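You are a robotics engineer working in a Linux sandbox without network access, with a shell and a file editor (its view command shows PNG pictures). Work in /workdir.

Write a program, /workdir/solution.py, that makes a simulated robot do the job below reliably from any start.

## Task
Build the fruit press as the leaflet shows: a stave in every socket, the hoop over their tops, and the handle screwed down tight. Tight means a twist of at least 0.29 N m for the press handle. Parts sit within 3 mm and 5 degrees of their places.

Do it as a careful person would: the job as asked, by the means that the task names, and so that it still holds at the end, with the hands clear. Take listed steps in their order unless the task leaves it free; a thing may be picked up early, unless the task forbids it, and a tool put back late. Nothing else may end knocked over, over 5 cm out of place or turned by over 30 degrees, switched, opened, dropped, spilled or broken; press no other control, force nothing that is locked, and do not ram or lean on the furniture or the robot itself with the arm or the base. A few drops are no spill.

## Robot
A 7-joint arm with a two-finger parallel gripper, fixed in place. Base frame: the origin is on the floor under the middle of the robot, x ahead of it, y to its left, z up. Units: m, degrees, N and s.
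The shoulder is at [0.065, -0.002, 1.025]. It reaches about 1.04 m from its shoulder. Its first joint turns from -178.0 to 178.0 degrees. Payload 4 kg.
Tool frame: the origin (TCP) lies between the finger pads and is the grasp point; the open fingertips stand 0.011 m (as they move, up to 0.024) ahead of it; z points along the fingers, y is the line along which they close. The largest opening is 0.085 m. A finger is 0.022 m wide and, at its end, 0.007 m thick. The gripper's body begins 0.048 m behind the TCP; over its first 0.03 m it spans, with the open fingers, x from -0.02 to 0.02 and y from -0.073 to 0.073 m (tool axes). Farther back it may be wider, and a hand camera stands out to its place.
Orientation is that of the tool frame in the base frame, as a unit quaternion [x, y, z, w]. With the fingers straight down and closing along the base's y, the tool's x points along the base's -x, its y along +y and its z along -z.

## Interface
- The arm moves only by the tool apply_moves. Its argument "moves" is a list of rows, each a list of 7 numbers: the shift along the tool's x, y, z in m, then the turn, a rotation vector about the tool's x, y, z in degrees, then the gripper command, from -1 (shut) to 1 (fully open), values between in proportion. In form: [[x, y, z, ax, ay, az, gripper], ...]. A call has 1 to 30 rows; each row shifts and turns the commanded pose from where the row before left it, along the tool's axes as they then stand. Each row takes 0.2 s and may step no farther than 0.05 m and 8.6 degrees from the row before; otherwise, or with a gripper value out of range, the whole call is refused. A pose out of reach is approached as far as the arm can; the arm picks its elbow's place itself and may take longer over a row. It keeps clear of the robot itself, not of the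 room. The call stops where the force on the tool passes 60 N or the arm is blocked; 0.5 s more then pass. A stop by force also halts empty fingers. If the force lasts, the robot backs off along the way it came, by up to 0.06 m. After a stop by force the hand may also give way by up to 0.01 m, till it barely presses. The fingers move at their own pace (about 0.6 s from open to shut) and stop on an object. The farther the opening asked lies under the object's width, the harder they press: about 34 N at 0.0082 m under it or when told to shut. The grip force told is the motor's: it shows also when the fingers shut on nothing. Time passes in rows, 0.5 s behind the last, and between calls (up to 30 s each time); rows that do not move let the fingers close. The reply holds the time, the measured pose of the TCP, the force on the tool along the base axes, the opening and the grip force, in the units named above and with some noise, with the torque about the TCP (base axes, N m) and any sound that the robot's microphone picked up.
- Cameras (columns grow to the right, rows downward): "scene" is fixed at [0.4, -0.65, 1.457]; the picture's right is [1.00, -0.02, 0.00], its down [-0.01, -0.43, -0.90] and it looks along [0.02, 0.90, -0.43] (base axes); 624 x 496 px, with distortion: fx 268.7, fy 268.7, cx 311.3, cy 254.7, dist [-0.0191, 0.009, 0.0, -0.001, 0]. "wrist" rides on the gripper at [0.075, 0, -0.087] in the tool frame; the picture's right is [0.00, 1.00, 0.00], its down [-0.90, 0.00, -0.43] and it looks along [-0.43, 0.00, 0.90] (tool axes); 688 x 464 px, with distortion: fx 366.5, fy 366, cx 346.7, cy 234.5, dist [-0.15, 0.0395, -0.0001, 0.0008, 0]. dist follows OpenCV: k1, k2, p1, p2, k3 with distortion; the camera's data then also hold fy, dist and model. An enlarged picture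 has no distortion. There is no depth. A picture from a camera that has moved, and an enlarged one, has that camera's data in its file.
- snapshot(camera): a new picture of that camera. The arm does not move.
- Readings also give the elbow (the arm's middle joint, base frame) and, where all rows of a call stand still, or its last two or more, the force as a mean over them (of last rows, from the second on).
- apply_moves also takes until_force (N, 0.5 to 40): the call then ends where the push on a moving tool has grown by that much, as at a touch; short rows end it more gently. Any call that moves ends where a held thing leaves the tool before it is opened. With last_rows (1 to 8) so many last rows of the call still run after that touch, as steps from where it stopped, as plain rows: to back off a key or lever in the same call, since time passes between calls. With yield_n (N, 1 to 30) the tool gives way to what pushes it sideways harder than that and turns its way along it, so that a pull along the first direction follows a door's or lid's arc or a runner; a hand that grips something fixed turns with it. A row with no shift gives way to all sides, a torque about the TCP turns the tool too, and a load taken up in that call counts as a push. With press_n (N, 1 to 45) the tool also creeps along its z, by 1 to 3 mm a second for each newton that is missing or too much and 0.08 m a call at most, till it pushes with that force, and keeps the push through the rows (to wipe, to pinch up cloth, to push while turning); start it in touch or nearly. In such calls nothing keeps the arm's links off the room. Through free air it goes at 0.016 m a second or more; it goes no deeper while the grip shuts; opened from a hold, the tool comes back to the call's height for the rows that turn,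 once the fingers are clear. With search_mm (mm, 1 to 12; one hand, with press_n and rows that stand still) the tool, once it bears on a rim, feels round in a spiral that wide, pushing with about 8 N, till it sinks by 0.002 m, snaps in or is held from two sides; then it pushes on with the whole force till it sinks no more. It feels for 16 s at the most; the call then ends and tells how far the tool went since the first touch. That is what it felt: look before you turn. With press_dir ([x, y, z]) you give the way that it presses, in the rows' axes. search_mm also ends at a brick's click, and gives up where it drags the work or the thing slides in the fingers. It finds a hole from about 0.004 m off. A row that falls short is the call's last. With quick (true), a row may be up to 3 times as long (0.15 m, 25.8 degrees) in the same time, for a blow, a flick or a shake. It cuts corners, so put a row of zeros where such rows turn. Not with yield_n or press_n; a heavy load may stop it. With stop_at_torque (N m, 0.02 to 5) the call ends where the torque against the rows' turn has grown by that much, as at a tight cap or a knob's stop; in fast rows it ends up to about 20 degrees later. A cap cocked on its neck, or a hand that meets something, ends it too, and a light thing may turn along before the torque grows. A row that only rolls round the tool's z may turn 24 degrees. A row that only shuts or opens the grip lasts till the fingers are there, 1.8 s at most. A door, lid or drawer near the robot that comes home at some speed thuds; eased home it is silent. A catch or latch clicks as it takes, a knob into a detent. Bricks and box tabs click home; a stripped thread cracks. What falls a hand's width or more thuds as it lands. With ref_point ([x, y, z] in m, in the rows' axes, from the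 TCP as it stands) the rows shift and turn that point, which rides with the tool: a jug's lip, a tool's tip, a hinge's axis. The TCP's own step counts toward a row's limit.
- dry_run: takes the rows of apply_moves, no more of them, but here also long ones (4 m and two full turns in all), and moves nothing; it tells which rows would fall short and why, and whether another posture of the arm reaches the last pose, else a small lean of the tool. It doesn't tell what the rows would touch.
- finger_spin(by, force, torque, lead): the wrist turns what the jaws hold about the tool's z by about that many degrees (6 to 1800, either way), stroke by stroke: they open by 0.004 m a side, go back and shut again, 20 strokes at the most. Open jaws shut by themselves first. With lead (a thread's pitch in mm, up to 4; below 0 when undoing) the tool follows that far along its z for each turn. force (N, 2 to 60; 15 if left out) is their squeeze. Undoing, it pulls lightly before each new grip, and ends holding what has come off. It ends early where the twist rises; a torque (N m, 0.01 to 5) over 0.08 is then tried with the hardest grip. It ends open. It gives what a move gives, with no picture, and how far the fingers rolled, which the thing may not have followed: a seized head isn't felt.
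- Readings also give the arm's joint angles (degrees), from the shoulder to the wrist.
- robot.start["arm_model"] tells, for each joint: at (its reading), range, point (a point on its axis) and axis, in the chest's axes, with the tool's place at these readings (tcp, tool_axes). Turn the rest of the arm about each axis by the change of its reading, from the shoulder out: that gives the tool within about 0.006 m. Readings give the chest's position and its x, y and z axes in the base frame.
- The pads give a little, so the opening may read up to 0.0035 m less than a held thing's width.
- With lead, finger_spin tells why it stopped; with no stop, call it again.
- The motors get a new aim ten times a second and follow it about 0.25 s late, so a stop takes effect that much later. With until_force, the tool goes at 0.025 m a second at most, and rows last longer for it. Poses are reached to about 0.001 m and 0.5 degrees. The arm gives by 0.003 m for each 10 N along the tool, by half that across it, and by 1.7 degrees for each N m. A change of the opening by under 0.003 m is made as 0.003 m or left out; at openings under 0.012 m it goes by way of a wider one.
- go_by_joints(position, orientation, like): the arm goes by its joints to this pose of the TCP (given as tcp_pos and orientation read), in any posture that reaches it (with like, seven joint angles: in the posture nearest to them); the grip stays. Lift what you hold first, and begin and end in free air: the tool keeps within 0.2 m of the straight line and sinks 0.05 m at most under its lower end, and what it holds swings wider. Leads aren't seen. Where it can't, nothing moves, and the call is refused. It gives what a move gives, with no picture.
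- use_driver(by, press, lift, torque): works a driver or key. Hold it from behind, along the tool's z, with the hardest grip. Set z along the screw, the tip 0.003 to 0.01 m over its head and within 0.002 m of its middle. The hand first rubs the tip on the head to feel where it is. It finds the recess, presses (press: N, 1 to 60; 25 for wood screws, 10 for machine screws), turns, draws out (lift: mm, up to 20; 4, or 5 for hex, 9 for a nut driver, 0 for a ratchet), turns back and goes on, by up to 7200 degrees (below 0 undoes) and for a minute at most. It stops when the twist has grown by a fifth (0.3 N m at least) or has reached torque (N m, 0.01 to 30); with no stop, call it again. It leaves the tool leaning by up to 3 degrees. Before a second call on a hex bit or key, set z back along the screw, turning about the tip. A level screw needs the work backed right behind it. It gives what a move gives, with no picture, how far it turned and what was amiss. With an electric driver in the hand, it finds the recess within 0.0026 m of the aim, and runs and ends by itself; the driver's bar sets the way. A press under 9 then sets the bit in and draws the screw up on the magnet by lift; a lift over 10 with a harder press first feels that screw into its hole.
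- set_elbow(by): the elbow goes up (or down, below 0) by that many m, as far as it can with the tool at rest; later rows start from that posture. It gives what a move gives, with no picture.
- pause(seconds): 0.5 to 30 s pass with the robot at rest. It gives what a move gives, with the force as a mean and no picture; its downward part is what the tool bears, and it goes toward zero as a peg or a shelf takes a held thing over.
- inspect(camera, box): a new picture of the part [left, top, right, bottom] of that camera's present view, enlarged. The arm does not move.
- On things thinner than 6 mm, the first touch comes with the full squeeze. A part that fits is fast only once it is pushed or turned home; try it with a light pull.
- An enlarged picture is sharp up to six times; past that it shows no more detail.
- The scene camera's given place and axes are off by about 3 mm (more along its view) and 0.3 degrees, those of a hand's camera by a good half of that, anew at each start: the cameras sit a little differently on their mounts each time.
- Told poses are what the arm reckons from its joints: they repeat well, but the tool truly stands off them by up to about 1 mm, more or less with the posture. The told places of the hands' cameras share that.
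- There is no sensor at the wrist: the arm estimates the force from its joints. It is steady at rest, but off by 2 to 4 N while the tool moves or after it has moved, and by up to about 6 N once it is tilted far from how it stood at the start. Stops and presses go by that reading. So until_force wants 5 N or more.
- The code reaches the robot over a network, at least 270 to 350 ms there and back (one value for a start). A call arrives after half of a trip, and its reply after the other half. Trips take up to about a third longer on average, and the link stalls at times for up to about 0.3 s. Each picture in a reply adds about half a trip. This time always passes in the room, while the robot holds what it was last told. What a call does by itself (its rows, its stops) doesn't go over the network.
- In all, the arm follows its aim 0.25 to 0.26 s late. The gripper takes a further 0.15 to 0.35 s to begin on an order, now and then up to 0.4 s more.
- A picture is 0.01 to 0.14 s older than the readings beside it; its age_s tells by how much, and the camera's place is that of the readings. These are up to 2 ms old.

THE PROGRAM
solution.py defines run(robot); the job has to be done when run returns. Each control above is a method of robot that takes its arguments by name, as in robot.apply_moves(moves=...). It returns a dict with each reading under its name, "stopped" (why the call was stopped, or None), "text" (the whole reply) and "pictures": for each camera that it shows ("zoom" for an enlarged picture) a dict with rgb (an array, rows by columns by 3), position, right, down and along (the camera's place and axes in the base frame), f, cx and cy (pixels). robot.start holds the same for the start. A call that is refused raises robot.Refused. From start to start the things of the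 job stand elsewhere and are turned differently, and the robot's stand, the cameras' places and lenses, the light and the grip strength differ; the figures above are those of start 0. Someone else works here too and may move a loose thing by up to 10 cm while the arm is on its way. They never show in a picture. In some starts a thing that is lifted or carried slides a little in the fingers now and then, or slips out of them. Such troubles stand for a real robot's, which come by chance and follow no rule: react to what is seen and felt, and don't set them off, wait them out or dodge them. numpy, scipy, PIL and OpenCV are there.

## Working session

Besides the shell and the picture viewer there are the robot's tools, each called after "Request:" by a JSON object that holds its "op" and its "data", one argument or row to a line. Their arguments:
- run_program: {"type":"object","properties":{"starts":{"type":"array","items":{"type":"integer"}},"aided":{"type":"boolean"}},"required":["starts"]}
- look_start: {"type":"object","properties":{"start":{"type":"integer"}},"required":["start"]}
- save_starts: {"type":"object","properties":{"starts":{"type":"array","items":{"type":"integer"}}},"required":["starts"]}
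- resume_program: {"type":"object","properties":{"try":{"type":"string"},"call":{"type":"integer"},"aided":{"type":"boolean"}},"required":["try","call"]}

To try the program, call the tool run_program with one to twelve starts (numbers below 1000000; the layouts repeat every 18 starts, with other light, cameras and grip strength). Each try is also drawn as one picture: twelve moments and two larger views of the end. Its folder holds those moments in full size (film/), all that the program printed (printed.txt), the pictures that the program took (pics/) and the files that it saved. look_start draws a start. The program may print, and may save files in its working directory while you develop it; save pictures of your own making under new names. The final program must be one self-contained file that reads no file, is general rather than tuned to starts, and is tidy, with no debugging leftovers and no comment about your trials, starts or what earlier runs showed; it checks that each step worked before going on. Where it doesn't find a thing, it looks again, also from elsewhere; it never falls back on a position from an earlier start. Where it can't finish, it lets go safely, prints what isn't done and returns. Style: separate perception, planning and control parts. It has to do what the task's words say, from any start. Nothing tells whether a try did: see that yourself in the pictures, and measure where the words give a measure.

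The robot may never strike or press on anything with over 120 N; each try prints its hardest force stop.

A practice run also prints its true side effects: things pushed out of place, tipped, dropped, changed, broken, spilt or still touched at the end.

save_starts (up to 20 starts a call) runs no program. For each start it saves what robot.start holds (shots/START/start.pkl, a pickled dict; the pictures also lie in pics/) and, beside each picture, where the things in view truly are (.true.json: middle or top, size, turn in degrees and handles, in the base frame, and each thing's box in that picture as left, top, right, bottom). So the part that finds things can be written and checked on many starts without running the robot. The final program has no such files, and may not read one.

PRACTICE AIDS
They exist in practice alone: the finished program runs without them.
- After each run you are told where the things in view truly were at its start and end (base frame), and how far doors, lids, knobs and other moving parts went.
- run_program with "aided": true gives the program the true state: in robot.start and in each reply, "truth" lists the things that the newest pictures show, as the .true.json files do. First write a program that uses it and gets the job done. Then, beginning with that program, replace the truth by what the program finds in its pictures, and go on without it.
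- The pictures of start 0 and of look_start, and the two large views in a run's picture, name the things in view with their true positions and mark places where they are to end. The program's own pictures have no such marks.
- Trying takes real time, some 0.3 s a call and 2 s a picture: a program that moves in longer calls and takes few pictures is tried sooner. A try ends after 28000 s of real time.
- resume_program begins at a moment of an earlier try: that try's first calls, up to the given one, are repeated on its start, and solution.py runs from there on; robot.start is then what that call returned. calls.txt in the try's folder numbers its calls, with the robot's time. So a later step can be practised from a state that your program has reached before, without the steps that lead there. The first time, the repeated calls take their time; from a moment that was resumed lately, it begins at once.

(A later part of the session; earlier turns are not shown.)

```bash
cd /workdir; cat src/3_planning.py
```

```text
# =====================================================================================
# Planning
# =====================================================================================

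class Kinematics:
    """The arm's joints, and its postures with the elbow straight up."""

    def __init__(self, start):
        model = start["arm_model"]
        points = np.array(model["point"]) + start["chest position"]
        self.shoulder = np.array([points[0, 0], points[0, 1], points[1, 2]])
        self.upper = np.linalg.norm(points[3] - points[1])
        self.fore = np.linalg.norm(points[5] - points[3])
        self.hand = np.linalg.norm(np.array(model["tcp"]) - model["point"][5])
        limits = np.array(model["range"])
        self.low = limits[:, 0] + [10, 10, 10, 10, 15, 6, 12]
        self.high = limits[:, 1] - [10, 10, 10, 6, 15, 6, 12]

    def chain(self, q):
        """The tool's pose and the elbow's place at the joint angles q."""
        axes = turn(Z * q[0]) @ turn(Y * q[1])
        elbow = self.shoulder + axes[:, 2] * self.upper
        axes = axes @ turn(-Z * q[2]) @ turn(Y * q[3])
        wrist = elbow + axes[:, 2] * self.fore
        axes = axes @ turn(-Z * q[4]) @ turn(Y * q[5]) @ turn(Z * (180 - q[6]))
        return pose(wrist + axes[:, 2] * self.hand, axes), elbow

    def postures(self, tool):
        """The joint angles, within their limits, that bring the tool to a pose."""
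        wrist = tool[:3, 3] - self.hand * tool[:3, 2] - self.shoulder
        out = np.hypot(*wrist[:2])
        cosine = (wrist @ wrist - self.upper ** 2 - self.fore ** 2) / (2 * self.upper * self.fore)
        if abs(cosine) > 1 or out < 0.2:
            return []
        bend = np.arccos(cosine)
        pitch = np.arctan2(out, wrist[2]) - np.arctan2(self.fore * np.sin(bend), self.upper + self.fore * cosine)
        arm = [bearing(wrist), np.degrees(pitch), 0.0, np.degrees(bend)]
        m = (turn(Z * arm[0]) @ turn(Y * (arm[1] + arm[3]))).T @ tool[:3, :3] @ turn(Z * 180)
        a, b, c = np.degrees([-np.arctan2(m[1, 2], m[0, 2]), np.arccos(np.clip(m[2, 2], -1, 1)),
                              -np.arctan2(m[2, 1], -m[2, 0])])
        both = np.array([arm + [a, b, c], arm + [wrap(a + 180), -b, wrap(c + 180)]])
        return [q for q in both if b > 12 and (q > self.low).all() and (q < self.high).all()]

    def follow(self, q, tools):
        """The postures along a row of tool poses, from q on without a jump; or None."""
        track = []
        for tool in tools:
            q = min(self.postures(tool), key=lambda option: abs(option - q).max(), default=None)
            if q is None or (track and abs(q - track[-1]).max() > 50):
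                return None
            track.append(q)
        return track

    @staticmethod
    def strain(q):
        """Grows as a posture nears the robot's back, a stretched arm, a straight wrist or a joint's end."""
        over = [2 * (abs(q[0]) - 78), 35 - q[3], q[3] - 125, (abs(q[4]) - 80) / 2,
                30 - abs(q[5]), abs(q[5]) - 100, (abs(q[6]) - 130) / 2]
        return float(np.sum(np.maximum(over, 0) ** 2)) / 400

    @staticmethod
    def effort(a, b):
        return float(np.linalg.norm((a - b) * [1, 1, 0.5, 1, 0.5, 0.5, 0.4])) / 100


class Obstacles:
    """Everything that the hand has to keep clear of, as points."""
    AMPLE = 0.04

    def __init__(self, world, but=None):
        self.table, self.leaflet = world.table, world.leaflet
        things = [t for t in world.loose if t is not but] + world.press_parts()
        clouds = [apply(world.pan, skin(None))] + [apply(t.frame, skin(t.kind)) for t in things]
        if world.leaflet is not None:
            half = LEAFLET_WIDTH / 2 + 0.02
            sheet = [(u * LEAFLET_DEPTH - 0.015, y, u * (LEAFLET_HEIGHT + 0.015))
                     for u in np.linspace(0, 1, 20) for y in np.linspace(-half, half, 28)]
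            clouds.append(apply(world.leaflet, sheet))
        self.points = np.vstack(clouds)
        self.tall = self.points[self.points[:, 2] > self.table + 0.12]

    def room(self, tool, solids):
        """The least distance from solids that ride with the tool to any thing."""
        if self.leaflet is not None:
            if apply(inverse(self.leaflet) @ tool, [[0, 0, -0.31], [0.05, 0, -0.1]])[:, 0].max() > LEAFLET_DEPTH:
                return -1.0
        extent = solid_vertices(solids)[0]
        local = (self.points - tool[:3, 3]) @ tool[:3, :3]
        local = local[((local > extent.min(0) - self.AMPLE) & (local < extent.max(0) + self.AMPLE)).all(1)]
        return min([self.AMPLE] + [solid.distance(local).min() for solid in solids if len(local)])

    def headroom(self, tool, solids):
        """The height of the solids over the table."""
        vertices, margins = solid_vertices(solids)
        return (vertices @ tool[2, :3] - margins).min() + tool[2, 3] - self.table

    def forearm_room(self, elbow, wrist):
        along = np.clip((self.tall - elbow) @ (wrist - elbow) / np.sum((wrist - elbow) ** 2), 0, 1)
        return np.linalg.norm(self.tall - elbow - np.outer(along, wrist - elbow), axis=1).min() - 0.06


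@lru_cache(maxsize=64)
def solid_vertices(solids):
    vertices = [solid.vertices() for solid in solids]
    return np.vstack(vertices), np.concatenate([np.full(len(v), s.margin) for v, s in zip(vertices, solids)])


@dataclass(eq=False)
class Approach:
    """Tool poses that lead in straight lines from an entry in free air to the work; q is the entry's posture."""
    way: list
    opening: float
    cost: float
    q: np.ndarray = None

    @property
    def entry(self):
        return self.way[0]

    @property
    def tool(self):
        return self.way[-1]


def descent(tool, offset):
    return [shifted(tool, offset * share) for share in (1, 0.7, 0.3, 0)]


def pinch(point, heading, tilt, width, floor):
    """The tool pose whose pads meet over point, with the fingers' lowest corner at the height floor."""
    axes, inset = attitude(heading, tilt), 0.010
    rise = inset * np.cos(np.radians(tilt)) + PAD_HALF_WIDTH * abs(np.sin(np.radians(tilt)))
    return pose(np.array([point[0], point[1], floor + rise]) - axes[:, 2] * (fingertip(width) - inset), axes)


def poke(point, heading, tilt):
    """The tool pose whose shut fingers bear on point, flat or with their lower edge."""
    return pose(point, attitude(heading, tilt)) @ pose((PAD_HALF_WIDTH * np.sign(tilt), 0, -fingertip(0.0)))


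class Planner:
    """Chooses grasps, places, viewpoints and the ways between them."""
    HEADINGS = np.arange(-180, 180, 15.0)
    ANY_TILT = {tilt: abs(tilt) / 40 for tilt in (0, 15, -15, 30, -30, 45, 60, 70)}

    def __init__(self, kinematics, world):
        self.kin, self.world = kinematics, world
        self.barred = []

    def allowed(self, q):
        """Whether a posture is unlike all those that the arm has lately failed to get to."""
        return all(self.kin.effort(q, other) > 0.12 for other in self.barred)

    def order_of_work(self):
        """The parts in the pan's frame, in the leaflet's order; each half of the staves from its far end on."""
        parts = [Thing(PLATE, pose(Z * PAN_FLOOR))]
        parts += [Thing(BLOCK, pose(Z * (PAN_FLOOR + PLATE_HEIGHT + i * BLOCK_HEIGHT))) for i in range(BLOCK.count)]
        source = (np.mean([t.middle for t in self.world.of_kind(STAVE)] or [self.kin.shoulder], 0) + self.kin.shoulder) / 2
        for half in ([9, 10, 11, 0, 1, 2], [3, 4, 5, 6, 7, 8]):
            ends = [np.linalg.norm(apply(self.world.pan, socket_pose(i)[:3, 3]) - source) for i in half]
            parts += [Thing(STAVE, socket_pose(i)) for i in (half if ends[0] > ends[-1] else half[::-1])]
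        return parts + [Thing(HOOP, pose(Z * HOOP_SEAT)), Thing(COLLAR, pose(Z * (HANDLE_SEAT - COLLAR_HEIGHT))),
                        Thing(HANDLE, pose(Z * (HANDLE_SEAT + THREAD_LENGTH - THREAD_PITCH / 2)))]

    # ---- choosing among tool poses

    def choose(self, options, q, obstacles, load=(), least=0.002, useful=None, ample=0.012):
        """The cheapest of the Approaches that is within reach, clear by least, and useful; or None.

        Less than ample room round the hand adds to the cost.
        """
        ranked = []
        for option in options:
            for start in filter(self.allowed, self.kin.postures(option.entry)):
                track = self.kin.follow(start, option.way)
                if track:
                    total = option.cost + self.kin.effort(q, start) + max(map(self.kin.strain, track))
                    ranked.append(Approach(option.way, option.opening, total, start))
        best = None
        for option in sorted(ranked, key=lambda each: each.cost):
            if best is not None and option.cost >= best.cost:
                break
            hand = hand_solids(option.opening)
            if obstacles.headroom(option.tool, hand[8:]) < 0.003 or obstacles.headroom(option.tool, hand[:8:4]) < 0:
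                continue
            room = min(obstacles.room(tool, hand) for tool in option.way)
            if room < least or (load and obstacles.room(option.entry, load) < 0.002):
                continue
            option.cost += 3 * max(1 - room / ample, 0) ** 2
            if (best is None or option.cost < best.cost) and (useful is None or useful(option)):
                best = option
        return best

    def viewpoint(self, target, distance, q, gap, held=None, headings=None, wanted_slant=0):
        """A pose from which the hand camera sees target, past what is held, at about that distance and slant."""
        options = []
        for heading in self.HEADINGS if headings is None else headings:
            for slant, far in itertools.product(range(wanted_slant - 10, 60, 10), (1.0, 0.85, 0.7)):
                axes = attitude(heading, slant + (7 if held else 17))
                camera = target - attitude(heading, slant)[:, 2] * distance * far
                aside = 0 if headings is None else abs(heading - headings[0]) / 30
                options.append(Approach([pose(camera - axes @ CAMERA_PLACE, axes)], gap,
                                        ((slant - wanted_slant) / 25) ** 2 + 4 * (1 - far) + aside))
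        return self.choose(options, q, Obstacles(self.world), part_solids(held.kind, held.frame) if held else (), 0.025)

    # ---- grasps

    def fetch(self, kind, tilts, q):
        """Which loose part to go for and the plan for it: to "use" it, or first to "move" or to "drag" it.

        Parts that have fallen, or lie where the growing press will be in the way, come first.
        """
        world = self.world
        means = {"use": lambda t: None if world.askew(t) else self.grasp(t, tilts, q),
                 "move": lambda t: self.grasp(t, self.ANY_TILT, q), "drag": lambda t: self.drag(t, q)}
        things = world.of_kind(kind)
        nook = world.pan[:3, 3] + unit((world.pan[:3, 3] - self.kin.shoulder) * [1, 1, 0]) * 0.03
        upright = [t for t in things if lean(t.frame) < 20]
        urgent = [t for t in things if world.askew(t) or np.linalg.norm(t.middle - nook) < 0.14]
        for among, hows in ((upright, ["use"]), (urgent, means), (things, means)):
            for how in hows:
                plans = [(how, plan, t) for t in among for plan in [means[how](t)] if plan]
                if plans:
                    return min(plans, key=lambda each: each[1].cost + 6 * np.linalg.norm(each[2].middle - nook))
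        return None, None, None

    def grasp(self, thing, tilts, q, obstacles=None):
        """How to take a loose part, with a hold that lets it be put down; tilts maps the hand's tilts to costs."""
        kind, options = thing.kind, []
        top, askew = np.vstack(thing.pieces())[:, 2].max(), self.world.askew(thing)
        for rest in kind.rests:
            sample = Thing(kind, resting(kind, rest, np.zeros(3), 0.0))
            motion = thing.frame @ inverse(sample.frame)
            for tool, opening, cost in self._grasps(sample, tilts) if lean(motion) < (110 if askew else 20) else ():
                tool = motion @ tool
                across = tool[:3, 1]
                if abs(across[2]) < 0.72 and tool[2, 2] < -0.3:
                    up = unit(Z - across * across[2]) * (top - tool[2, 3] + 0.059)
                    options.append(Approach(descent(tool, up), opening, cost + 3 * across[2] ** 2))
        return self.choose(options, q, obstacles or Obstacles(self.world, but=thing), least=0.0015)

    def _grasps(self, thing, tilts):
        """Tool poses, openings and costs for a part that rests at the origin."""
        kind, middle = thing.kind, thing.middle
        if kind is STAVE and abs(thing.frame[2, 2]) > 0.7:
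            for side in (0, 180):
                yield pinch(middle, bearing(thing.frame[:3, 0]) + side, 0, STAVE_THICK, STAVE_LENGTH - 0.017), 0.036, 0.0
        elif kind is STAVE:
            width = STAVE_WIDTH if abs(thing.frame[2, 1]) > 0.7 else STAVE_THICK
            for end, (tilt, cost), back, play in itertools.product(
                    (1, -1), tilts.items(), (0.022, 0.010, 0.034, 0.048, 0.058), (0.014, 0.008)):
                along = thing.frame[:3, 2] * end
                yield (pinch(middle - along * back, bearing(along), tilt, width, 0.002), width + play,
                       cost + 40 * abs(back - 0.022) + 80 * (0.014 - play))
        elif kind is HOOP:
            for heading, (tilt, cost), side in itertools.product(self.HEADINGS, tilts.items(), (90, -90)):
                wall = middle + direction(heading + side) * (HOOP_OUTER + HOOP_INNER) / 2
                yield pinch(wall, heading, tilt, kind.grip_width, 0.003), kind.grip_width + 0.022, cost
        else:
            floor = {PLATE: 0.016, BLOCK: 0.014, COLLAR: 0.002, HANDLE: 0.005}[kind]
            headings = (0, 180) if kind is HANDLE else self.HEADINGS
            for heading, (tilt, cost), play in itertools.product(headings, tilts.items(), (0.018, 0.010)):
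                yield (pinch(middle, heading, tilt, kind.grip_width, floor), kind.grip_width + play,
                       cost + 60 * (0.018 - play))

    def usable_tilts(self, seat, rise, tilts, q):
        """Those of the tilts with which the hand can also bring a round part down to its seat, with their costs.

        A tilt that leaves the part no room to turn a little between the pads costs more.
        """
        def usable(tilt):
            tool, _, _ = next(self._grasps(Thing(seat.kind, pose()), {tilt: 0.0}))
            return self.placement(Thing(seat.kind, inverse(tool)), seat.frame, Z * rise, self.HEADINGS, q)

        return {tilt: tilt / 40 + (0.0 if usable(tilt - 5) else 0.6) for tilt in tilts if usable(tilt)}

    def way_out(self, held, tool, q):
        """Poses by which a part that was just gripped gets clear: straight up, or first out from under something."""
        obstacles, load = Obstacles(self.world), part_solids(held.kind, held.frame)
        solids = load + hand_solids(held.kind.grip_width)
        needed = min(obstacles.room(tool, solids), 0) - 0.002
        ways = []
        for aside in [0 * X] + [direction(a) * far + Z * 0.004 for far in (0.03, 0.07) for a in range(0, 360, 30)]:
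            corner = shifted(tool, aside)
            tops = [shifted(corner, Z * up) for up in (0.04, 0.08, 0.12, 0.15)]
            top = next((at for at in tops if obstacles.room(at, load) > 0.01), tops[-1])
            way = between(tool, corner, 5) + between(corner, top, 12)
            ways.append([corner, top] if aside.any() else [top])
            if self.kin.follow(q, way) and all(obstacles.room(at, solids) > needed for at in way):
                return ways[-1]
        return ways[0]

    def drag(self, thing, q):
        """How to drag a part that cannot be taken where it lies to where it can, with the shut fingers on its top."""
        world, obstacles = self.world, Obstacles(self.world, but=thing)
        touches = [Approach(descent(poke(point, heading, tilt), Z * 0.06), 0.0,
                            tilt / 30 + 15 * np.linalg.norm(point - thing.middle))
                   for point in self._top_points(thing) if point[2] < world.table + 0.055
                   for heading in self.HEADINGS for tilt in (0, 15, 30, 45, 60)]
        touch = self.choose(touches, q, obstacles)
        if touch is None:
            return None
        body = part_solids(thing.kind, thing.frame)
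        needed = min(obstacles.room(pose(), body), 0.004) - 0.002
        options = []
        for ahead, length in itertools.product(direction(self.HEADINGS), (0.04, 0.07, 0.1, 0.14)):
            end = thing.middle + ahead * length
            if world.on_table(end) > min(world.on_table(thing.middle), 0.0) - 0.02:
                scrapes = sum(obstacles.room(pose(ahead * s), body) < needed for s in np.arange(0.01, length, 0.01))
                way = touch.way + between(touch.tool, shifted(touch.tool, ahead * length), 4)
                options.append(Approach(way, 0.0, 10 * length + scrapes - 40 * obstacles.room(pose(ahead * length), body)))

        def useful(option):
            moved = Thing(thing.kind, shifted(thing.frame, 0.8 * (option.tool - touch.tool)[:3, 3]))
            return self.grasp(moved, self.ANY_TILT, q, obstacles)

        return self.choose(options, q, obstacles, useful=useful)

    @staticmethod
    def _top_points(thing):
        if thing.kind is HOOP:
            return apply(thing.frame, circle((HOOP_INNER + HOOP_OUTER) / 2, HOOP_HEIGHT, 8))
        if thing.kind is STAVE:
            half = abs(thing.frame[2, :2]) @ [STAVE_WIDTH, STAVE_THICK] / 2
            return [thing.middle + thing.frame[:3, 2] * s + Z * half for s in (0, 0.03, -0.03, 0.055, -0.055)]
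        return [np.r_[thing.middle[:2], apply(thing.frame, skin(thing.kind))[:, 2].max()]]

    # ---- places

    def placement(self, held, seat, offset, yaws, q, opening=None):
        """How to bring a held part onto its seat from that offset, turned by any of the yaws.

        A stave may lean toward the robot within its socket's play, which brings the far sockets within reach.
        """
        foot = seat[:3, 3]
        hinge = unit(np.cross(Z, self.kin.shoulder - foot))
        leans = ((0, 0), (0, 3), (1, 5), (2, 6), (2.5, 8)) if held.kind is STAVE else ((0, 0),)
        options = []
        for yaw, (seated, hovering) in itertools.product(yaws, leans):
            tool = seat @ pose(rotation=turn(Z * yaw)) @ inverse(held.frame)
            entry = shifted(turned_about(foot, hinge * hovering) @ tool, seat[:3, :3] @ offset)
            way = [entry] + descent(turned_about(foot, hinge * seated) @ tool, offset * Z)[1:]
            options.append(Approach(way, opening or held.kind.grip_width + 0.012, 0.7 * seated + 0.03 * hovering))
        return self.choose(options, q, Obstacles(self.world), part_solids(held.kind, held.frame))

    def free_spots(self, near, wanted, count=10):
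        """Bare places on the table with their costs: near the given points, with the wanted room around."""
        obstacles = Obstacles(self.world)
        low, high = self.world.area[:, 0].min(0), self.world.area[:, 0].max(0)
        spots = []
        for x, y in itertools.product(np.arange(low[0], high[0], 0.03), np.arange(low[1], high[1], 0.03)):
            spot = np.array([x, y, self.world.table])
            inside, out = self.world.on_table(spot), np.linalg.norm((spot - self.kin.shoulder)[:2])
            if inside > 0.02 and 0.33 < out < 0.68:
                room = np.linalg.norm(obstacles.points[:, :2] - spot[:2], axis=1).min()
                way = sum(np.linalg.norm((spot - point)[:2]) for point in near)
                if room > 0.4 * wanted:
                    spots.append((2 * way + 4 * max(1 - room / wanted, 0) + 15 * max(0.08 - inside, 0), spot))
        chosen = []
        for cost, spot in sorted(spots, key=lambda pair: pair[0]):
            if len(chosen) < count and all(np.linalg.norm(spot - other) > 0.05 for _, other in chosen):
                chosen.append((cost, spot))
        return chosen

    def standing_place(self, held, q):
        """Where and how to stand a held stave on its end, with little wood behind it for the camera."""
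        here = self.kin.chain(q)[0][:3, 3]
        wood = np.array([t.middle for t in self.world.loose] + [self.world.pan[:3, 3]] * 4)
        options = []
        for (cost, spot), yaw in itertools.product(self.free_spots([here, self.world.pan[:3, 3]], 0.08), self.HEADINGS):
            tool = pose(spot, turn(Z * yaw)) @ inverse(held.frame)
            behind = (wood - spot) @ turn(Z * bearing(tool[:3, 2]))
            clutter = np.sum((behind[:, 0] > 0) & (abs(behind[:, 1]) < 0.07 + 0.15 * behind[:, 0]))
            options.append(Approach(descent(tool, Z * 0.025), 0.05, cost + 0.15 * clutter))
        return self.choose(options, q, Obstacles(self.world), part_solids(STAVE, held.frame), 0.006, ample=0.04)

    def handier_place(self, held, tilts, q, gap):
        """Where and how to put a held part down so that it can be taken again with one of the tilts."""
        here, obstacles = self.kin.chain(q)[0][:3, 3], Obstacles(self.world)
        kind, load = held.kind, part_solids(held.kind, held.frame)
        rests = [rest for rest in kind.rests if rest[2] @ held.frame[2, :3] < -0.3]
        options = []
        for (cost, spot), yaw, rest in itertools.product(self.free_spots([here], 0.13), self.HEADINGS, rests):
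            tool = resting(kind, turn(Z * yaw) @ rest, spot, self.world.table) @ inverse(held.frame)
            if obstacles.room(tool, load) > 0.015:
                options.append(Approach(descent(tool, Z * 0.03), gap + 0.016, cost))
        return self.choose(options, q, obstacles, load, 0.004,
                           lambda plan: self.grasp(Thing(kind, plan.tool @ held.frame), tilts, plan.q, obstacles))

    def any_place(self, held, q, gap):
        """A way down to the barest place on the table, with the hand tilted as it is and from well above."""
        here, obstacles = self.kin.chain(q)[0], Obstacles(self.world)
        options = []
        for (cost, spot), yaw in itertools.product(self.free_spots([], 0.16), self.HEADINGS):
            tool = pose(spot, turn(Z * yaw) @ here[:3, :3])
            tool = shifted(tool, Z * (0.005 - obstacles.headroom(tool, hand_solids(gap + 0.016))))
            options.append(Approach(descent(tool, Z * (held.kind.height + 0.04)), gap + 0.016, cost))
        return self.choose(options, q, obstacles)

    # ---- ways

    def route(self, q, goal, solids, carrying=False):
        """Stops (tool pose, posture) that lead by straight joint moves from q to an Approach's entry; or None."""
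        obstacles = Obstacles(self.world)
        stops = [(self.kin.chain(q)[0], q), (goal.entry, goal.q)]
        for share in (0, 1, 0.5):
            like = q + (goal.q - q) * share
            tool = self.kin.chain(like)[0]
            inward = unit((self.kin.shoulder - tool[:3, 3]) * [1, 1, 0])
            shifts = [Z * up + inward * back for up in (0.04, 0.09, 0.15, 0.22) for back in (0, 0.12)]
            shifts += [turn(Z * a) @ inward * 0.09 + Z * 0.018 for a in range(0, 360, 30)]
            for via in (shifted(tool, shift) for shift in shifts):
                stops += [(via, track[0]) for track in [self.kin.follow(like, [via])] if track]
            for shoulder, elbow in ((12, 0), (24, 0), (15, 20), (30, 15)):
                raised = like - [0, shoulder, like[2], elbow, 0, 0, 0]
                if abs(raised[5]) > 15 and raised[3] > 25:
                    stops.append((self.kin.chain(raised)[0], raised))
        rooms = [self._room_at(obstacles, posture, solids) for _, posture in stops]
        lengths = np.array([[0.4 + self.kin.effort(qa, qb) + 2 * np.linalg.norm((a - b)[:3, 3])
                             for b, qb in stops] for a, qa in stops])
        for i, (tool, posture) in enumerate(stops[2:], 2):
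            if rooms[i] < 0.012 or not self.allowed(posture):
                lengths[:, i] = np.inf
            elif carrying:
                lengths[:, i] += 30 * max(0.03 - self.world.on_table(tool[:3, 3]), 0)
        checked = set()
        for _ in range(400):
            path = shortest_path(lengths)
            if path is None:
                return None
            leg = next((leg for leg in zip(path, path[1:]) if leg not in checked), None)
            if leg is None:
                return [stops[i] for i in path[1:]]
            checked.add(leg)
            if not self._leg_clear(obstacles, *(stops[i][1] for i in leg), *(rooms[i] for i in leg), solids):
                lengths[leg] = np.inf
        return None

    def _room_at(self, obstacles, q, solids):
        tool, elbow = self.kin.chain(q)
        return min(obstacles.room(tool, solids), obstacles.headroom(tool, solids),
                   obstacles.forearm_room(elbow, apply(tool, -Z * self.kin.hand)))

    def _leg_clear(self, obstacles, a, b, room_a, room_b, solids):
        count = 3 + int(self.kin.effort(a, b) * 70)
        shares = np.linspace(0, 1, count + 1)
        places = np.array([self.kin.chain(a + (b - a) * s)[0][:3, 3] for s in shares])
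        for i in sorted(range(1, count), key=lambda k: k * 0.618 % 1):
            from_a, to_b = np.linalg.norm(places[i] - places[[0, -1]], axis=1)
            needed = min(0.022, room_a - 0.003 + 0.12 * from_a, room_b - 0.003 + 0.12 * to_b)
            if self._room_at(obstacles, a + (b - a) * shares[i], solids) < needed:
                return False
        return True


def shortest_path(lengths):
    """The shortest way from node 0 to node 1 through a matrix of lengths, or None."""
    best = np.full(len(lengths), np.inf)
    best[0] = 0.0
    before = np.zeros(len(lengths), int)
    for _ in range(6):
        through = best[:, None] + lengths
        better = through.min(0) < best
        before[better], best[better] = through.argmin(0)[better], through.min(0)[better]
    if np.isinf(best[1]):
        return None
    path = [1]
    while path[0] != 0:
        path.insert(0, int(before[path[0]]))
    return path
```

```bash
cd /workdir; cat src/4_control.py; sed -n 560,860p src/2_perception.py
```

```text
# =====================================================================================
# Control
# =====================================================================================

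class Setback(Exception):
    """A step did not work; it may be tried again, after a look at the place if one is given."""

    def __init__(self, what, place=None):
        super().__init__(what)
        self.place = place


class NoWay(Setback):
    """The hand cannot get to where it was to go."""


class Arm:
    """Moves the arm and the gripper. Keeps the newest readings, and the commanded pose as aim."""
    ROW_TIME, ROW_TURN, ROWS = 0.2, 8.0, 30

    def __init__(self, robot):
        self.robot = robot
        self.reading = robot.start
        self.aim = self.tool
        self.opening = FULL_OPENING
        self.held_width = None

    @property
    def tool(self):
        return pose(self.reading["tcp_pos"], Rotation.from_quat(self.reading["orientation"]).as_matrix())

    @property
    def q(self):
        return np.array(self.reading["joint angles"], float)

    @property
    def gap(self):
        return float(np.clip(self.reading["finger_gap"], 0, FULL_OPENING))

    force = property(lambda self: np.array(self.reading.get("mean force") or self.reading["force"], float))  #DEV
    def _note(self, reply, path):
        """Keeps a reply's readings and how far along path the call got; tells whether it was cut short."""
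        self.reading, stopped = reply, bool(reply.get("stopped"))
        self.aim = min(path, key=lambda at: difference(at, self.tool)) if stopped else path[-1]
        if difference(self.aim, self.tool) > 0.015 or "now the measured" in reply["text"]:
            self.aim = self.tool
        if self.held_width is not None and (self.gap < self.held_width - 0.007 or "left the tool" in reply["text"]):
            self.held_width = None
            raise Setback("the part slipped out of the fingers")
        return stopped

    def _run(self, targets, **options):
        """One row to each target. Rows are rounded as the robot takes them, so no error adds up."""
        grip = float(np.clip(2 * self.opening / FULL_OPENING - 1, -1, 1))
        for first in range(0, len(targets), self.ROWS):
            rows, path = [], [self.aim]
            for target in targets[first:first + self.ROWS]:
                step = inverse(path[-1]) @ target
                shift, spin = step[:3, 3].round(4), turn_vector(step[:3, :3]).round(1)
                rows.append([*map(float, shift), *map(float, spin), grip])
                path += between(path[-1], path[-1] @ pose(shift, turn(spin)), 12)
            if self._note(self.robot.apply_moves(moves=rows, **options), path):
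                return True
        return False

    def line(self, *goals, speed=0.12, **options):
        """Goes in straight lines through the goals; speed is one for all or one for each. True if stopped."""
        targets = []
        for start, goal, pace in zip((self.aim,) + goals, goals, np.broadcast_to(speed, len(goals))):
            step = inverse(start) @ goal
            count = max(np.linalg.norm(step[:3, 3]) / (pace * self.ROW_TIME),
                        np.linalg.norm(turn_vector(step[:3, :3])) / self.ROW_TURN, 1)
            targets += between(start, goal, int(np.ceil(count)))
        return self._run(targets, **options)

    def rise(self, by, speed=0.12, **options):
        return self.line(shifted(self.aim, Z * by), speed=speed, **options)

    def hold_still(self, rows, **options):
        return self._run([self.aim] * rows, **options)

    def roll(self, angle, step, advance=0.0, axis=np.eye(4), **options):
        """Turns in steps about the z of a frame given in the tool's, advancing along it. True if stopped."""
        shares = np.linspace(0, 1, int(np.ceil(abs(angle) / step)) + 1)[1:]
        return self._run([self.aim @ axis @ pose(Z * advance * s, turn(Z * angle * s)) @ inverse(axis)
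                          for s in shares], **options)

    def by_joints(self, tool, q):
        reply = self.robot.go_by_joints(
            position=tool[:3, 3].tolist(), orientation=Rotation.from_matrix(tool[:3, :3]).as_quat().tolist(),
            like=[float(v) for v in q])
        return self._note(reply, [tool])

    def feel_in(self, force):
        """Presses down on what the held part bears on, and feels round for the way in."""
        self._press([self.aim] * 2, force, search_mm=4)

    def wipe(self, stroke, force):
        """Presses down, and keeps pressing along a level stroke."""
        count = 1 + int(np.linalg.norm(stroke) / 0.006)
        self._press([self.aim] * 3 + between(self.aim, shifted(self.aim, stroke), count), force)

    def _press(self, targets, force, **options):
        self._run(targets, press_n=force, press_dir=(-self.aim[2, :3]).round(3).tolist(), **options)
        self.aim = pose(self.tool[:3, 3], self.aim[:3, :3])

    def open(self, opening):
        self.held_width = None
        self.opening = min(opening, FULL_OPENING)
        for _ in range(3):
            self.hold_still(1)
            if abs(self.gap - self.opening) < 0.003:
                return

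    def grip(self, width):
        """Shuts the fingers; tells whether they stopped on something of that width."""
        self.opening = 0.0
        self.hold_still(1)
        if self.gap > width + 0.002:
            self.hold_still(2)
        if not width - 0.005 < self.gap < width + 0.003:
            return False
        self.held_width = width
        return True


class Eyes:
    """Takes pictures and turns them into Views with the colour cast and the mounting error taken out."""

    def __init__(self, robot, arm):
        self.robot, self.arm = robot, arm
        self.white = white_balance(robot.start["pictures"]["wrist"])
        self.mount = np.zeros(6)
        self.tool_from_camera = []

    def _view(self, picture):
        camera = told_camera(picture)
        self.tool_from_camera.append(inverse(camera) @ self.arm.tool)
        tool = camera @ rigid(np.median(self.tool_from_camera, axis=0))
        return View(picture, self.white, self.mount, tool, self.arm.gap)

    def wide(self):
        return self._view(self.robot.snapshot(camera="wrist")["pictures"]["wrist"])

    def enlarged(self, wide, points):
        """An enlarged picture of the place of the points in a wide picture from the same pose."""
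        return self._view(self.robot.inspect(camera="wrist", box=wide.box_around(points))["pictures"]["zoom"])

    def scene(self):
        picture = self.robot.snapshot(camera="scene")["pictures"]["scene"]
        return View(picture, white_balance(picture))


    if len(seeds) < 4:
        return []
    chance, count = np.random.default_rng(0), 400
    body = 0.9 * (chance.choice(skin(kind), 50) - kind.middle)
    places, turns = chance.choice(seeds, count), Rotation.from_quat(chance.normal(size=(count, 4)))
    merits = merit(places, turns)
    for step, size in enumerate(np.geomspace(1, 0.08, 150)):
        if step % 30 == 29:
            best = np.argsort(-merits)[:len(merits) // 2]
            places, turns, merits = places[best], turns[best], merits[best]
        jumps = chance.normal(size=(len(merits), 6)) * (chance.random((len(merits), 6)) < 0.4) * size
        new = places + turns.apply(jumps[:, :3] * 0.025), turns * Rotation.from_rotvec(jumps[:, 3:] * 0.7)
        better = (tried := merit(*new)) > merits
        places, merits = np.where(better[:, None], new[0], places), np.maximum(tried, merits)
        turns = Rotation.from_quat(np.where(better[:, None], new[1].as_quat(), turns.as_quat()))
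    best = np.argsort(-merits)[:5]
    log("  hunt", kind.name, len(seeds), merits[best], (places[best[0]] * 1000).round())  #DEV
    return [pose(places[i], turns[i].as_matrix()) @ pose(-kind.middle) for i in best if merits[i] > 0.25]


def find_stray(sights, pan, kind, near):
    """A part of a kind that lies, leans or stands anyhow near a point, outside the hidden pixels; or None."""
    fits = [fit_freely(sights, pan, Thing(kind, frame @ pose(rotation=turn(Z * roll))))
            for frame in likely_poses(sights, pan, kind, near) for roll in ((0, 45, 90, 135) if kind is STAVE else (0,))]
    if not fits:
        return None
    thing, close, sought = fit_freely(sights, pan, max(fits, key=lambda fit: 2 * fit[1].sum() - fit[2].sum())[0])
    log("  stray", P(thing.frame), close, sought)  #DEV
    return thing if close.sum() > 0.6 * sought.sum() and np.sum(close > 12) >= 2 else None


# ------------------------------------------------------------------ the part in the hand, and in its place

def sharp_edges(view, kind, frame):
    """A part's outline and the visible edges within it, with their image normals."""
    eye = apply(inverse(frame), view.place)
    rays = circle(1.0, 0.0, 60)
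    points, outward = np.zeros((0, 3)), np.zeros((0, 3))
    if 0 < kind.bore < 0.01:
        bevel = 0.002 if kind is BLOCK else 0.001
        top, bottom = rays * kind.bore + Z * (kind.height - bevel), rays * kind.bore + Z * bevel
        passing = bottom + (eye - bottom) * (top[0, 2] - bevel) / (eye[2] - bevel)
        through = np.linalg.norm(passing[:, :2], axis=1) < kind.bore - 0.001
        points, outward = np.vstack([top, bottom[through]]), np.vstack([rays, rays[through]])
    if kind is PLATE:
        points = np.vstack([points, rays * (PLATE_HUB_RADIUS - 0.0005) + Z * (kind.height - 0.0005)])
        outward = np.vstack([outward, rays])
    border, normals = outline(view, kind, frame)
    return np.vstack([border, points]), np.vstack([normals, level_normals(view, frame, points, outward)])


def fit_hold(view, held, enough=0.92):
    """The held part's pose in the tool frame, and the share of its edges that match.

    It can only have slid over the pads, likeliest downward, or turned between them.
    That is looked into unless enough of its edges are where they were.
    """
    kind, hidden = held.kind, view.hidden()
    pads = Z * (fingertip(view.gap) - 0.01)
    down = unit(-view.tool[2, :3] * [1, 0, 1])
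    spread = (2, 0.5, 2, 2, 3, 2) if kind is HOOP else (2, 0.5, 2, 0.5, 3, 0.5)
    sags = np.outer((0, 2, 4, 6, 8) if kind is HOOP else 0, unit(np.cross(held.middle * Y, down)))
    wood = (view.channel("wood") > 0.05).astype(np.uint8)

    def pose_of(x):
        return view.tool @ tumbled(held.frame, pads)(x)

    def telling(pixels, normals):
        return (1 - view.sample(hidden, pixels, outside=1.0)) * (0.15 + abs(normals[:, 1]))

    def refined(start):
        x = np.zeros(6)
        for reach in (3 if kind is STAVE else 2, 1):
            frame = pose_of(start + x)
            edges = find_edges(view, None, frame, *sharp_edges(view, kind, frame), reach, hidden)
            if len(edges.points) < 15:
                return start, 0.0
            x = solve(lambda v: edges.misfit(view, pose_of(start + v)), x, spread, (reach + 1) / 2)
        frame = pose_of(start + x)
        points, normals = sharp_edges(view, kind, frame)
        close = abs(edges.misfit(view, frame)) < 1.2
        if kind is STAVE:
            close &= view.sample(wood, edges.pixels - 4 * edges.normals) > 0.5
        sought = telling(view.project(apply(frame, points)), normals).sum()
        return start + x, telling(edges.pixels, edges.normals)[close].sum() / sought

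    def merit(fit):
        x, share = fit
        sunk = max(x[:3] @ down, 0)
        return share - 0.015 * np.sqrt(sunk) - 0.03 * np.sqrt(abs(x - np.r_[down * sunk, 0, 0, 0]).sum())

    def best_starts(slides, angles, count):
        starts = []
        for angle in angles:
            frame = pose_of(np.r_[0, 0, 0, 0, angle, 0])
            points, normals = sharp_edges(view, kind, frame)
            pixels = view.project(apply(frame, points) + (slides @ view.tool[:3, :3].T * MM)[:, None])
            weight, contrast = telling(pixels, normals), view.contrast(pixels, normals)
            if kind is STAVE:
                contrast *= view.sample(wood, pixels - 4 * normals)
            score = (weight * contrast / (contrast + 0.012)).sum(1) / (weight.sum(1) + 3)
            starts.append((score.max(), np.r_[slides[score.argmax()], 0, angle, 0]))
        return [x for _, x in sorted(starts, key=lambda start: -start[0])[:count]]

    fits = [refined(np.zeros(6))]
    if fits[0][1] < enough:
        fits += [refined(np.r_[down * sunk, sag]) for sunk in range(2, 16, 2) for sag in sags]
    if max(fits, key=merit)[1] < min(enough, 0.8):
        sight = unit(pads - CAMERA_PLACE)
        slides = np.array([np.cross(Y, sight) * across + sight * deep
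                           for across in np.arange(-12, 12.1, 0.5) for deep in np.arange(-9, 12.1, 1.5)])
        fits += map(refined, best_starts(slides, np.arange(-20, 20.1, 0.5 if kind is STAVE else 2.0), 6))
    x, share = max(fits, key=merit)
    return inverse(view.tool) @ pose_of(x), share


def seat_share(views, thing, spindle, others):
    """The share of a part's edges that pictures show in its place, give or take the play of its seat."""
    close = sought = 0
    pose_of = tumbled(thing.frame, thing.frame[:3, 3])
    for view in views:
        far = np.linalg.norm(thing.middle - view.place)
        hidden = view.hidden([spindle] + [piece for piece in others if np.linalg.norm(piece.mean(0) - view.place) < far])
        x = np.zeros(6)
        for reach in narrowing(0.003 * view.scale(thing.middle), 1.5):
            edges = find_edges(view, None, pose_of(x), *sharp_edges(view, thing.kind, pose_of(x)), reach, hidden)
            x = solve(lambda v: edges.misfit(view, pose_of(v)), x, (0.5, 0.5, 0.5, 1, 1, 1), (reach + 1) / 2)
        close += np.sum(abs(edges.misfit(view, pose_of(np.clip(x, -3, 3)))) < 1.2)
        sought += edges.sought
        log("    seat", x, edges.sought)  #DEV
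    return close / max(sought, 30)


def handle_turn(view, handle):
    """By how many degrees the handle on the spindle is turned from where it is thought to be; or None."""
    hidden, red = view.hidden(), view.colour_mask("red").astype(np.uint8)
    bar = np.array([[s * r, y, 0.02] for y in (0, -0.016, 0.016) for s in (-1, 1) for r in np.arange(0.02, 0.056, 0.004)])

    def merit(angle):
        pixels = view.project(apply(handle.frame @ pose(rotation=turn(Z * angle)), bar)).reshape(3, -1, 2)
        on, *beside = view.sample(red, pixels)
        return np.sum(on - np.mean(beside, 0)) - abs(angle) / 90

    frame = handle.frame @ pose(rotation=turn(Z * max(range(-90, 90, 3), key=merit)))
    seen, share = sighting(view, HANDLE, frame, hidden, 0.006)
    log("  handle", P(inverse(handle.frame) @ seen.frame), round(share, 2))  #DEV
    if share < 0.45 or apart(seen.frame, handle.frame) > 0.006:
        return None
    return wrap(bearing(seen.frame[:3, 0]) - bearing(handle.frame[:3, 0]), 180)


# ------------------------------------------------------------------ what is known

def same_part(a, b):
    """Whether two sightings are of one kind and take up the same room."""
    if a.kind is not b.kind:
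        return False
    core = np.outer(np.linspace(0.05, 0.95, 10), Z * STAVE_LENGTH) if a.kind is STAVE else [a.kind.middle]
    return part_solids(b.kind, b.frame)[0].distance(apply(a.frame, core)).min() < 0.002


class World:
    """The pan, the leaflet and the loose parts; in the pan's frame, the parts built in and the one that is due."""

    def __init__(self):
        self.pan = self.leaflet = self.area = self.due = None
        self.loose, self.built = [], []

    @property
    def table(self):
        return self.pan[2, 3]

    def placed(self, part):
        return Thing(part.kind, self.pan @ part.frame)

    def press_parts(self):
        return [self.placed(part) for part in self.built]

    def press_pieces(self, pan=None):
        """The convex pieces of pan, spindle and built-in parts, with the pan where it is or at another pose."""
        return [apply(self.pan if pan is None else pan, piece) for piece in (*PAN_PIECES, *all_pieces(self.built))]

    def leaflet_pieces(self):
        sheet = [(u * LEAFLET_DEPTH, s * (LEAFLET_WIDTH / 2 + 0.02), u * LEAFLET_HEIGHT) for u in (0, 1) for s in (-1, 1)]
        return [] if self.leaflet is None else [apply(self.leaflet, sheet)]

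    def explained(self, view, but=None):
        """The pixels taken by the hand and by all that is known, but for the pan itself and for one loose part."""
        others = [t for t in self.loose if but is None or not same_part(t, but)]
        return view.hidden(self.press_pieces()[1:] + self.leaflet_pieces() + all_pieces(others))

    def left(self, kind):
        return kind.count - sum(t.kind is kind for t in self.built)

    def of_kind(self, kind):
        """The loose parts of a kind: the surest sightings, and no more of them than are left."""
        return sorted((t for t in self.loose if t.kind is kind), key=lambda t: t.doubt)[:self.left(kind)]

    def missing(self):
        return [kind for kind in KINDS if len(self.of_kind(kind)) < self.left(kind)]

    def askew(self, thing):
        return askew(thing, self.table)

    def add(self, thing):
        self.forget(thing)
        self.loose.append(thing.right_way_up())

    def forget(self, thing):
        self.loose = [t for t in self.loose if not same_part(t, thing)]

    def on_table(self, point):
        """How far a point lies inside the part of the table where things were seen."""
        return cv2.pointPolygonTest(self.area, (float(point[0]), float(point[1])), True)

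    def note_area(self):
        self.loose = [t for kind in KINDS for t in self.of_kind(kind)]
        points = all_pieces(self.loose) + self.press_pieces()
        self.area = cv2.convexHull(np.vstack(points)[:, :2].astype(np.float32))

    def plausible(self, point, beyond=0.2):
        """Whether a part could lie at a point, at most that far beyond the known part of the table."""
        if np.linalg.norm(point - self.pan[:3, 3]) > 0.75 or (self.area is not None and self.on_table(point) < -beyond):
            return False
        if self.leaflet is None:
            return True
        x, y, _ = apply(inverse(self.leaflet), point)
        return x < 0 or (abs(y) > LEAFLET_WIDTH / 2 and x < 0.3)

    def take_in(self, view, hidden, things):
        """Adds what one picture shows, and forgets what it shows to be gone."""
        kept = []
        for old in sorted(self.loose, key=lambda t: np.linalg.norm(t.middle - view.place)):
            if not (shown_gone(view, old, hidden) and shown_gone(view, old, hidden | view.cover(all_pieces(kept)))):
                kept.append(old)
        for new in things:
            if self.left(new.kind) and self.plausible(new.middle, 0.2 if new.doubt < 1.0 else 0.0):
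                twins = [old for old in kept if same_part(old, new)]
                better = [old for old in twins if old.doubt < 0.7 * new.doubt or self.askew(old)]
                kept = [old for old in kept if old not in twins] + (better or [new])
        self.loose = kept
        self.loose = [t for t in kept if t.doubt < 1.0 or t in self.of_kind(t.kind)]

    def reconcile(self, views, near):
        """Checks the loose parts against pictures of a place from several sides, and seeks the missing ones there."""
        for old in sorted(self.loose, key=lambda t: -t.doubt):
            if old in self.loose and old.kind is not HOOP and np.linalg.norm(old.middle - near) < 0.3:
                thing, close, sought = fit_freely([(v, self.explained(v, old)) for v in views], self.pan, old)
                if np.sum(sought > 15) >= 2:
                    self.loose.remove(old)
                    if close.sum() > 0.6 * sought.sum():
                        self.add(thing)
                    if close.sum() < 0.75 * sought.sum() or self.askew(thing): log("  check", old.kind.name, (old.middle * 1000).round(), ((thing.middle - old.middle) * 1000).round(1), self.askew(thing), close, sought)  #DEV
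        for kind in KINDS:
            for _ in range(0 if kind is HOOP else self.left(kind) - len(self.of_kind(kind))):
                sights = [(v, self.explained(v) | v.cover(self.press_pieces()[:kind is HANDLE], 5)) for v in views]
                thing = find_stray(sights, self.pan, kind, near)
                if thing is None or not self.plausible(thing.middle):
                    break
                self.add(thing)
        if self.due is not None:
            self._adopt(views)

    def _adopt(self, views):
        """Counts the part that is due as built in, if it turns out to be in its place."""
        seat = self.placed(self.due)
        there = [t for t in self.loose if t.kind is seat.kind and np.linalg.norm(t.middle - seat.middle) < 0.004
                 and (t.kind is not STAVE or lean(t.frame) < 5)]
        if there or (seat.kind in self.missing() and self.share_seen(views, self.due) > 0.6):
            self.forget(seat)
            self.build_in()

    def share_seen(self, views, part):
        """The share of its edges that pictures show of a part in its place in the press."""
        others = all_pieces(self.placed(other) for other in self.built if other is not part)
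        return seat_share(views, self.placed(part), apply(self.pan, PAN_PIECES[1]), others)

    def build_in(self):
        self.built.append(self.due)
        self.due = None

    def unexplained(self, views):
        """The places on the table where pictures show wood or paint that no known part accounts for, largest first."""
        patches = []
        for view in views:
            hidden = cv2.dilate(self.explained(view) | view.cover(self.press_pieces()), np.ones((7, 7), np.uint8))
            for _, border in blobs((view.colour_mask("wood") | view.colour_mask("red")) & (hidden == 0), 60):
                middle, length, width, _ = footprint(view, border, self.table + 0.012)
                if length < 0.3 and width > 0.008 and self.plausible(middle, 0.12):
                    patches.append((length * width, middle))
        places = []
        for _, middle in sorted(patches, key=lambda patch: -patch[0]):
            if all(np.linalg.norm(middle - other) > 0.1 for other in places):
                places.append(middle)
        return places
```

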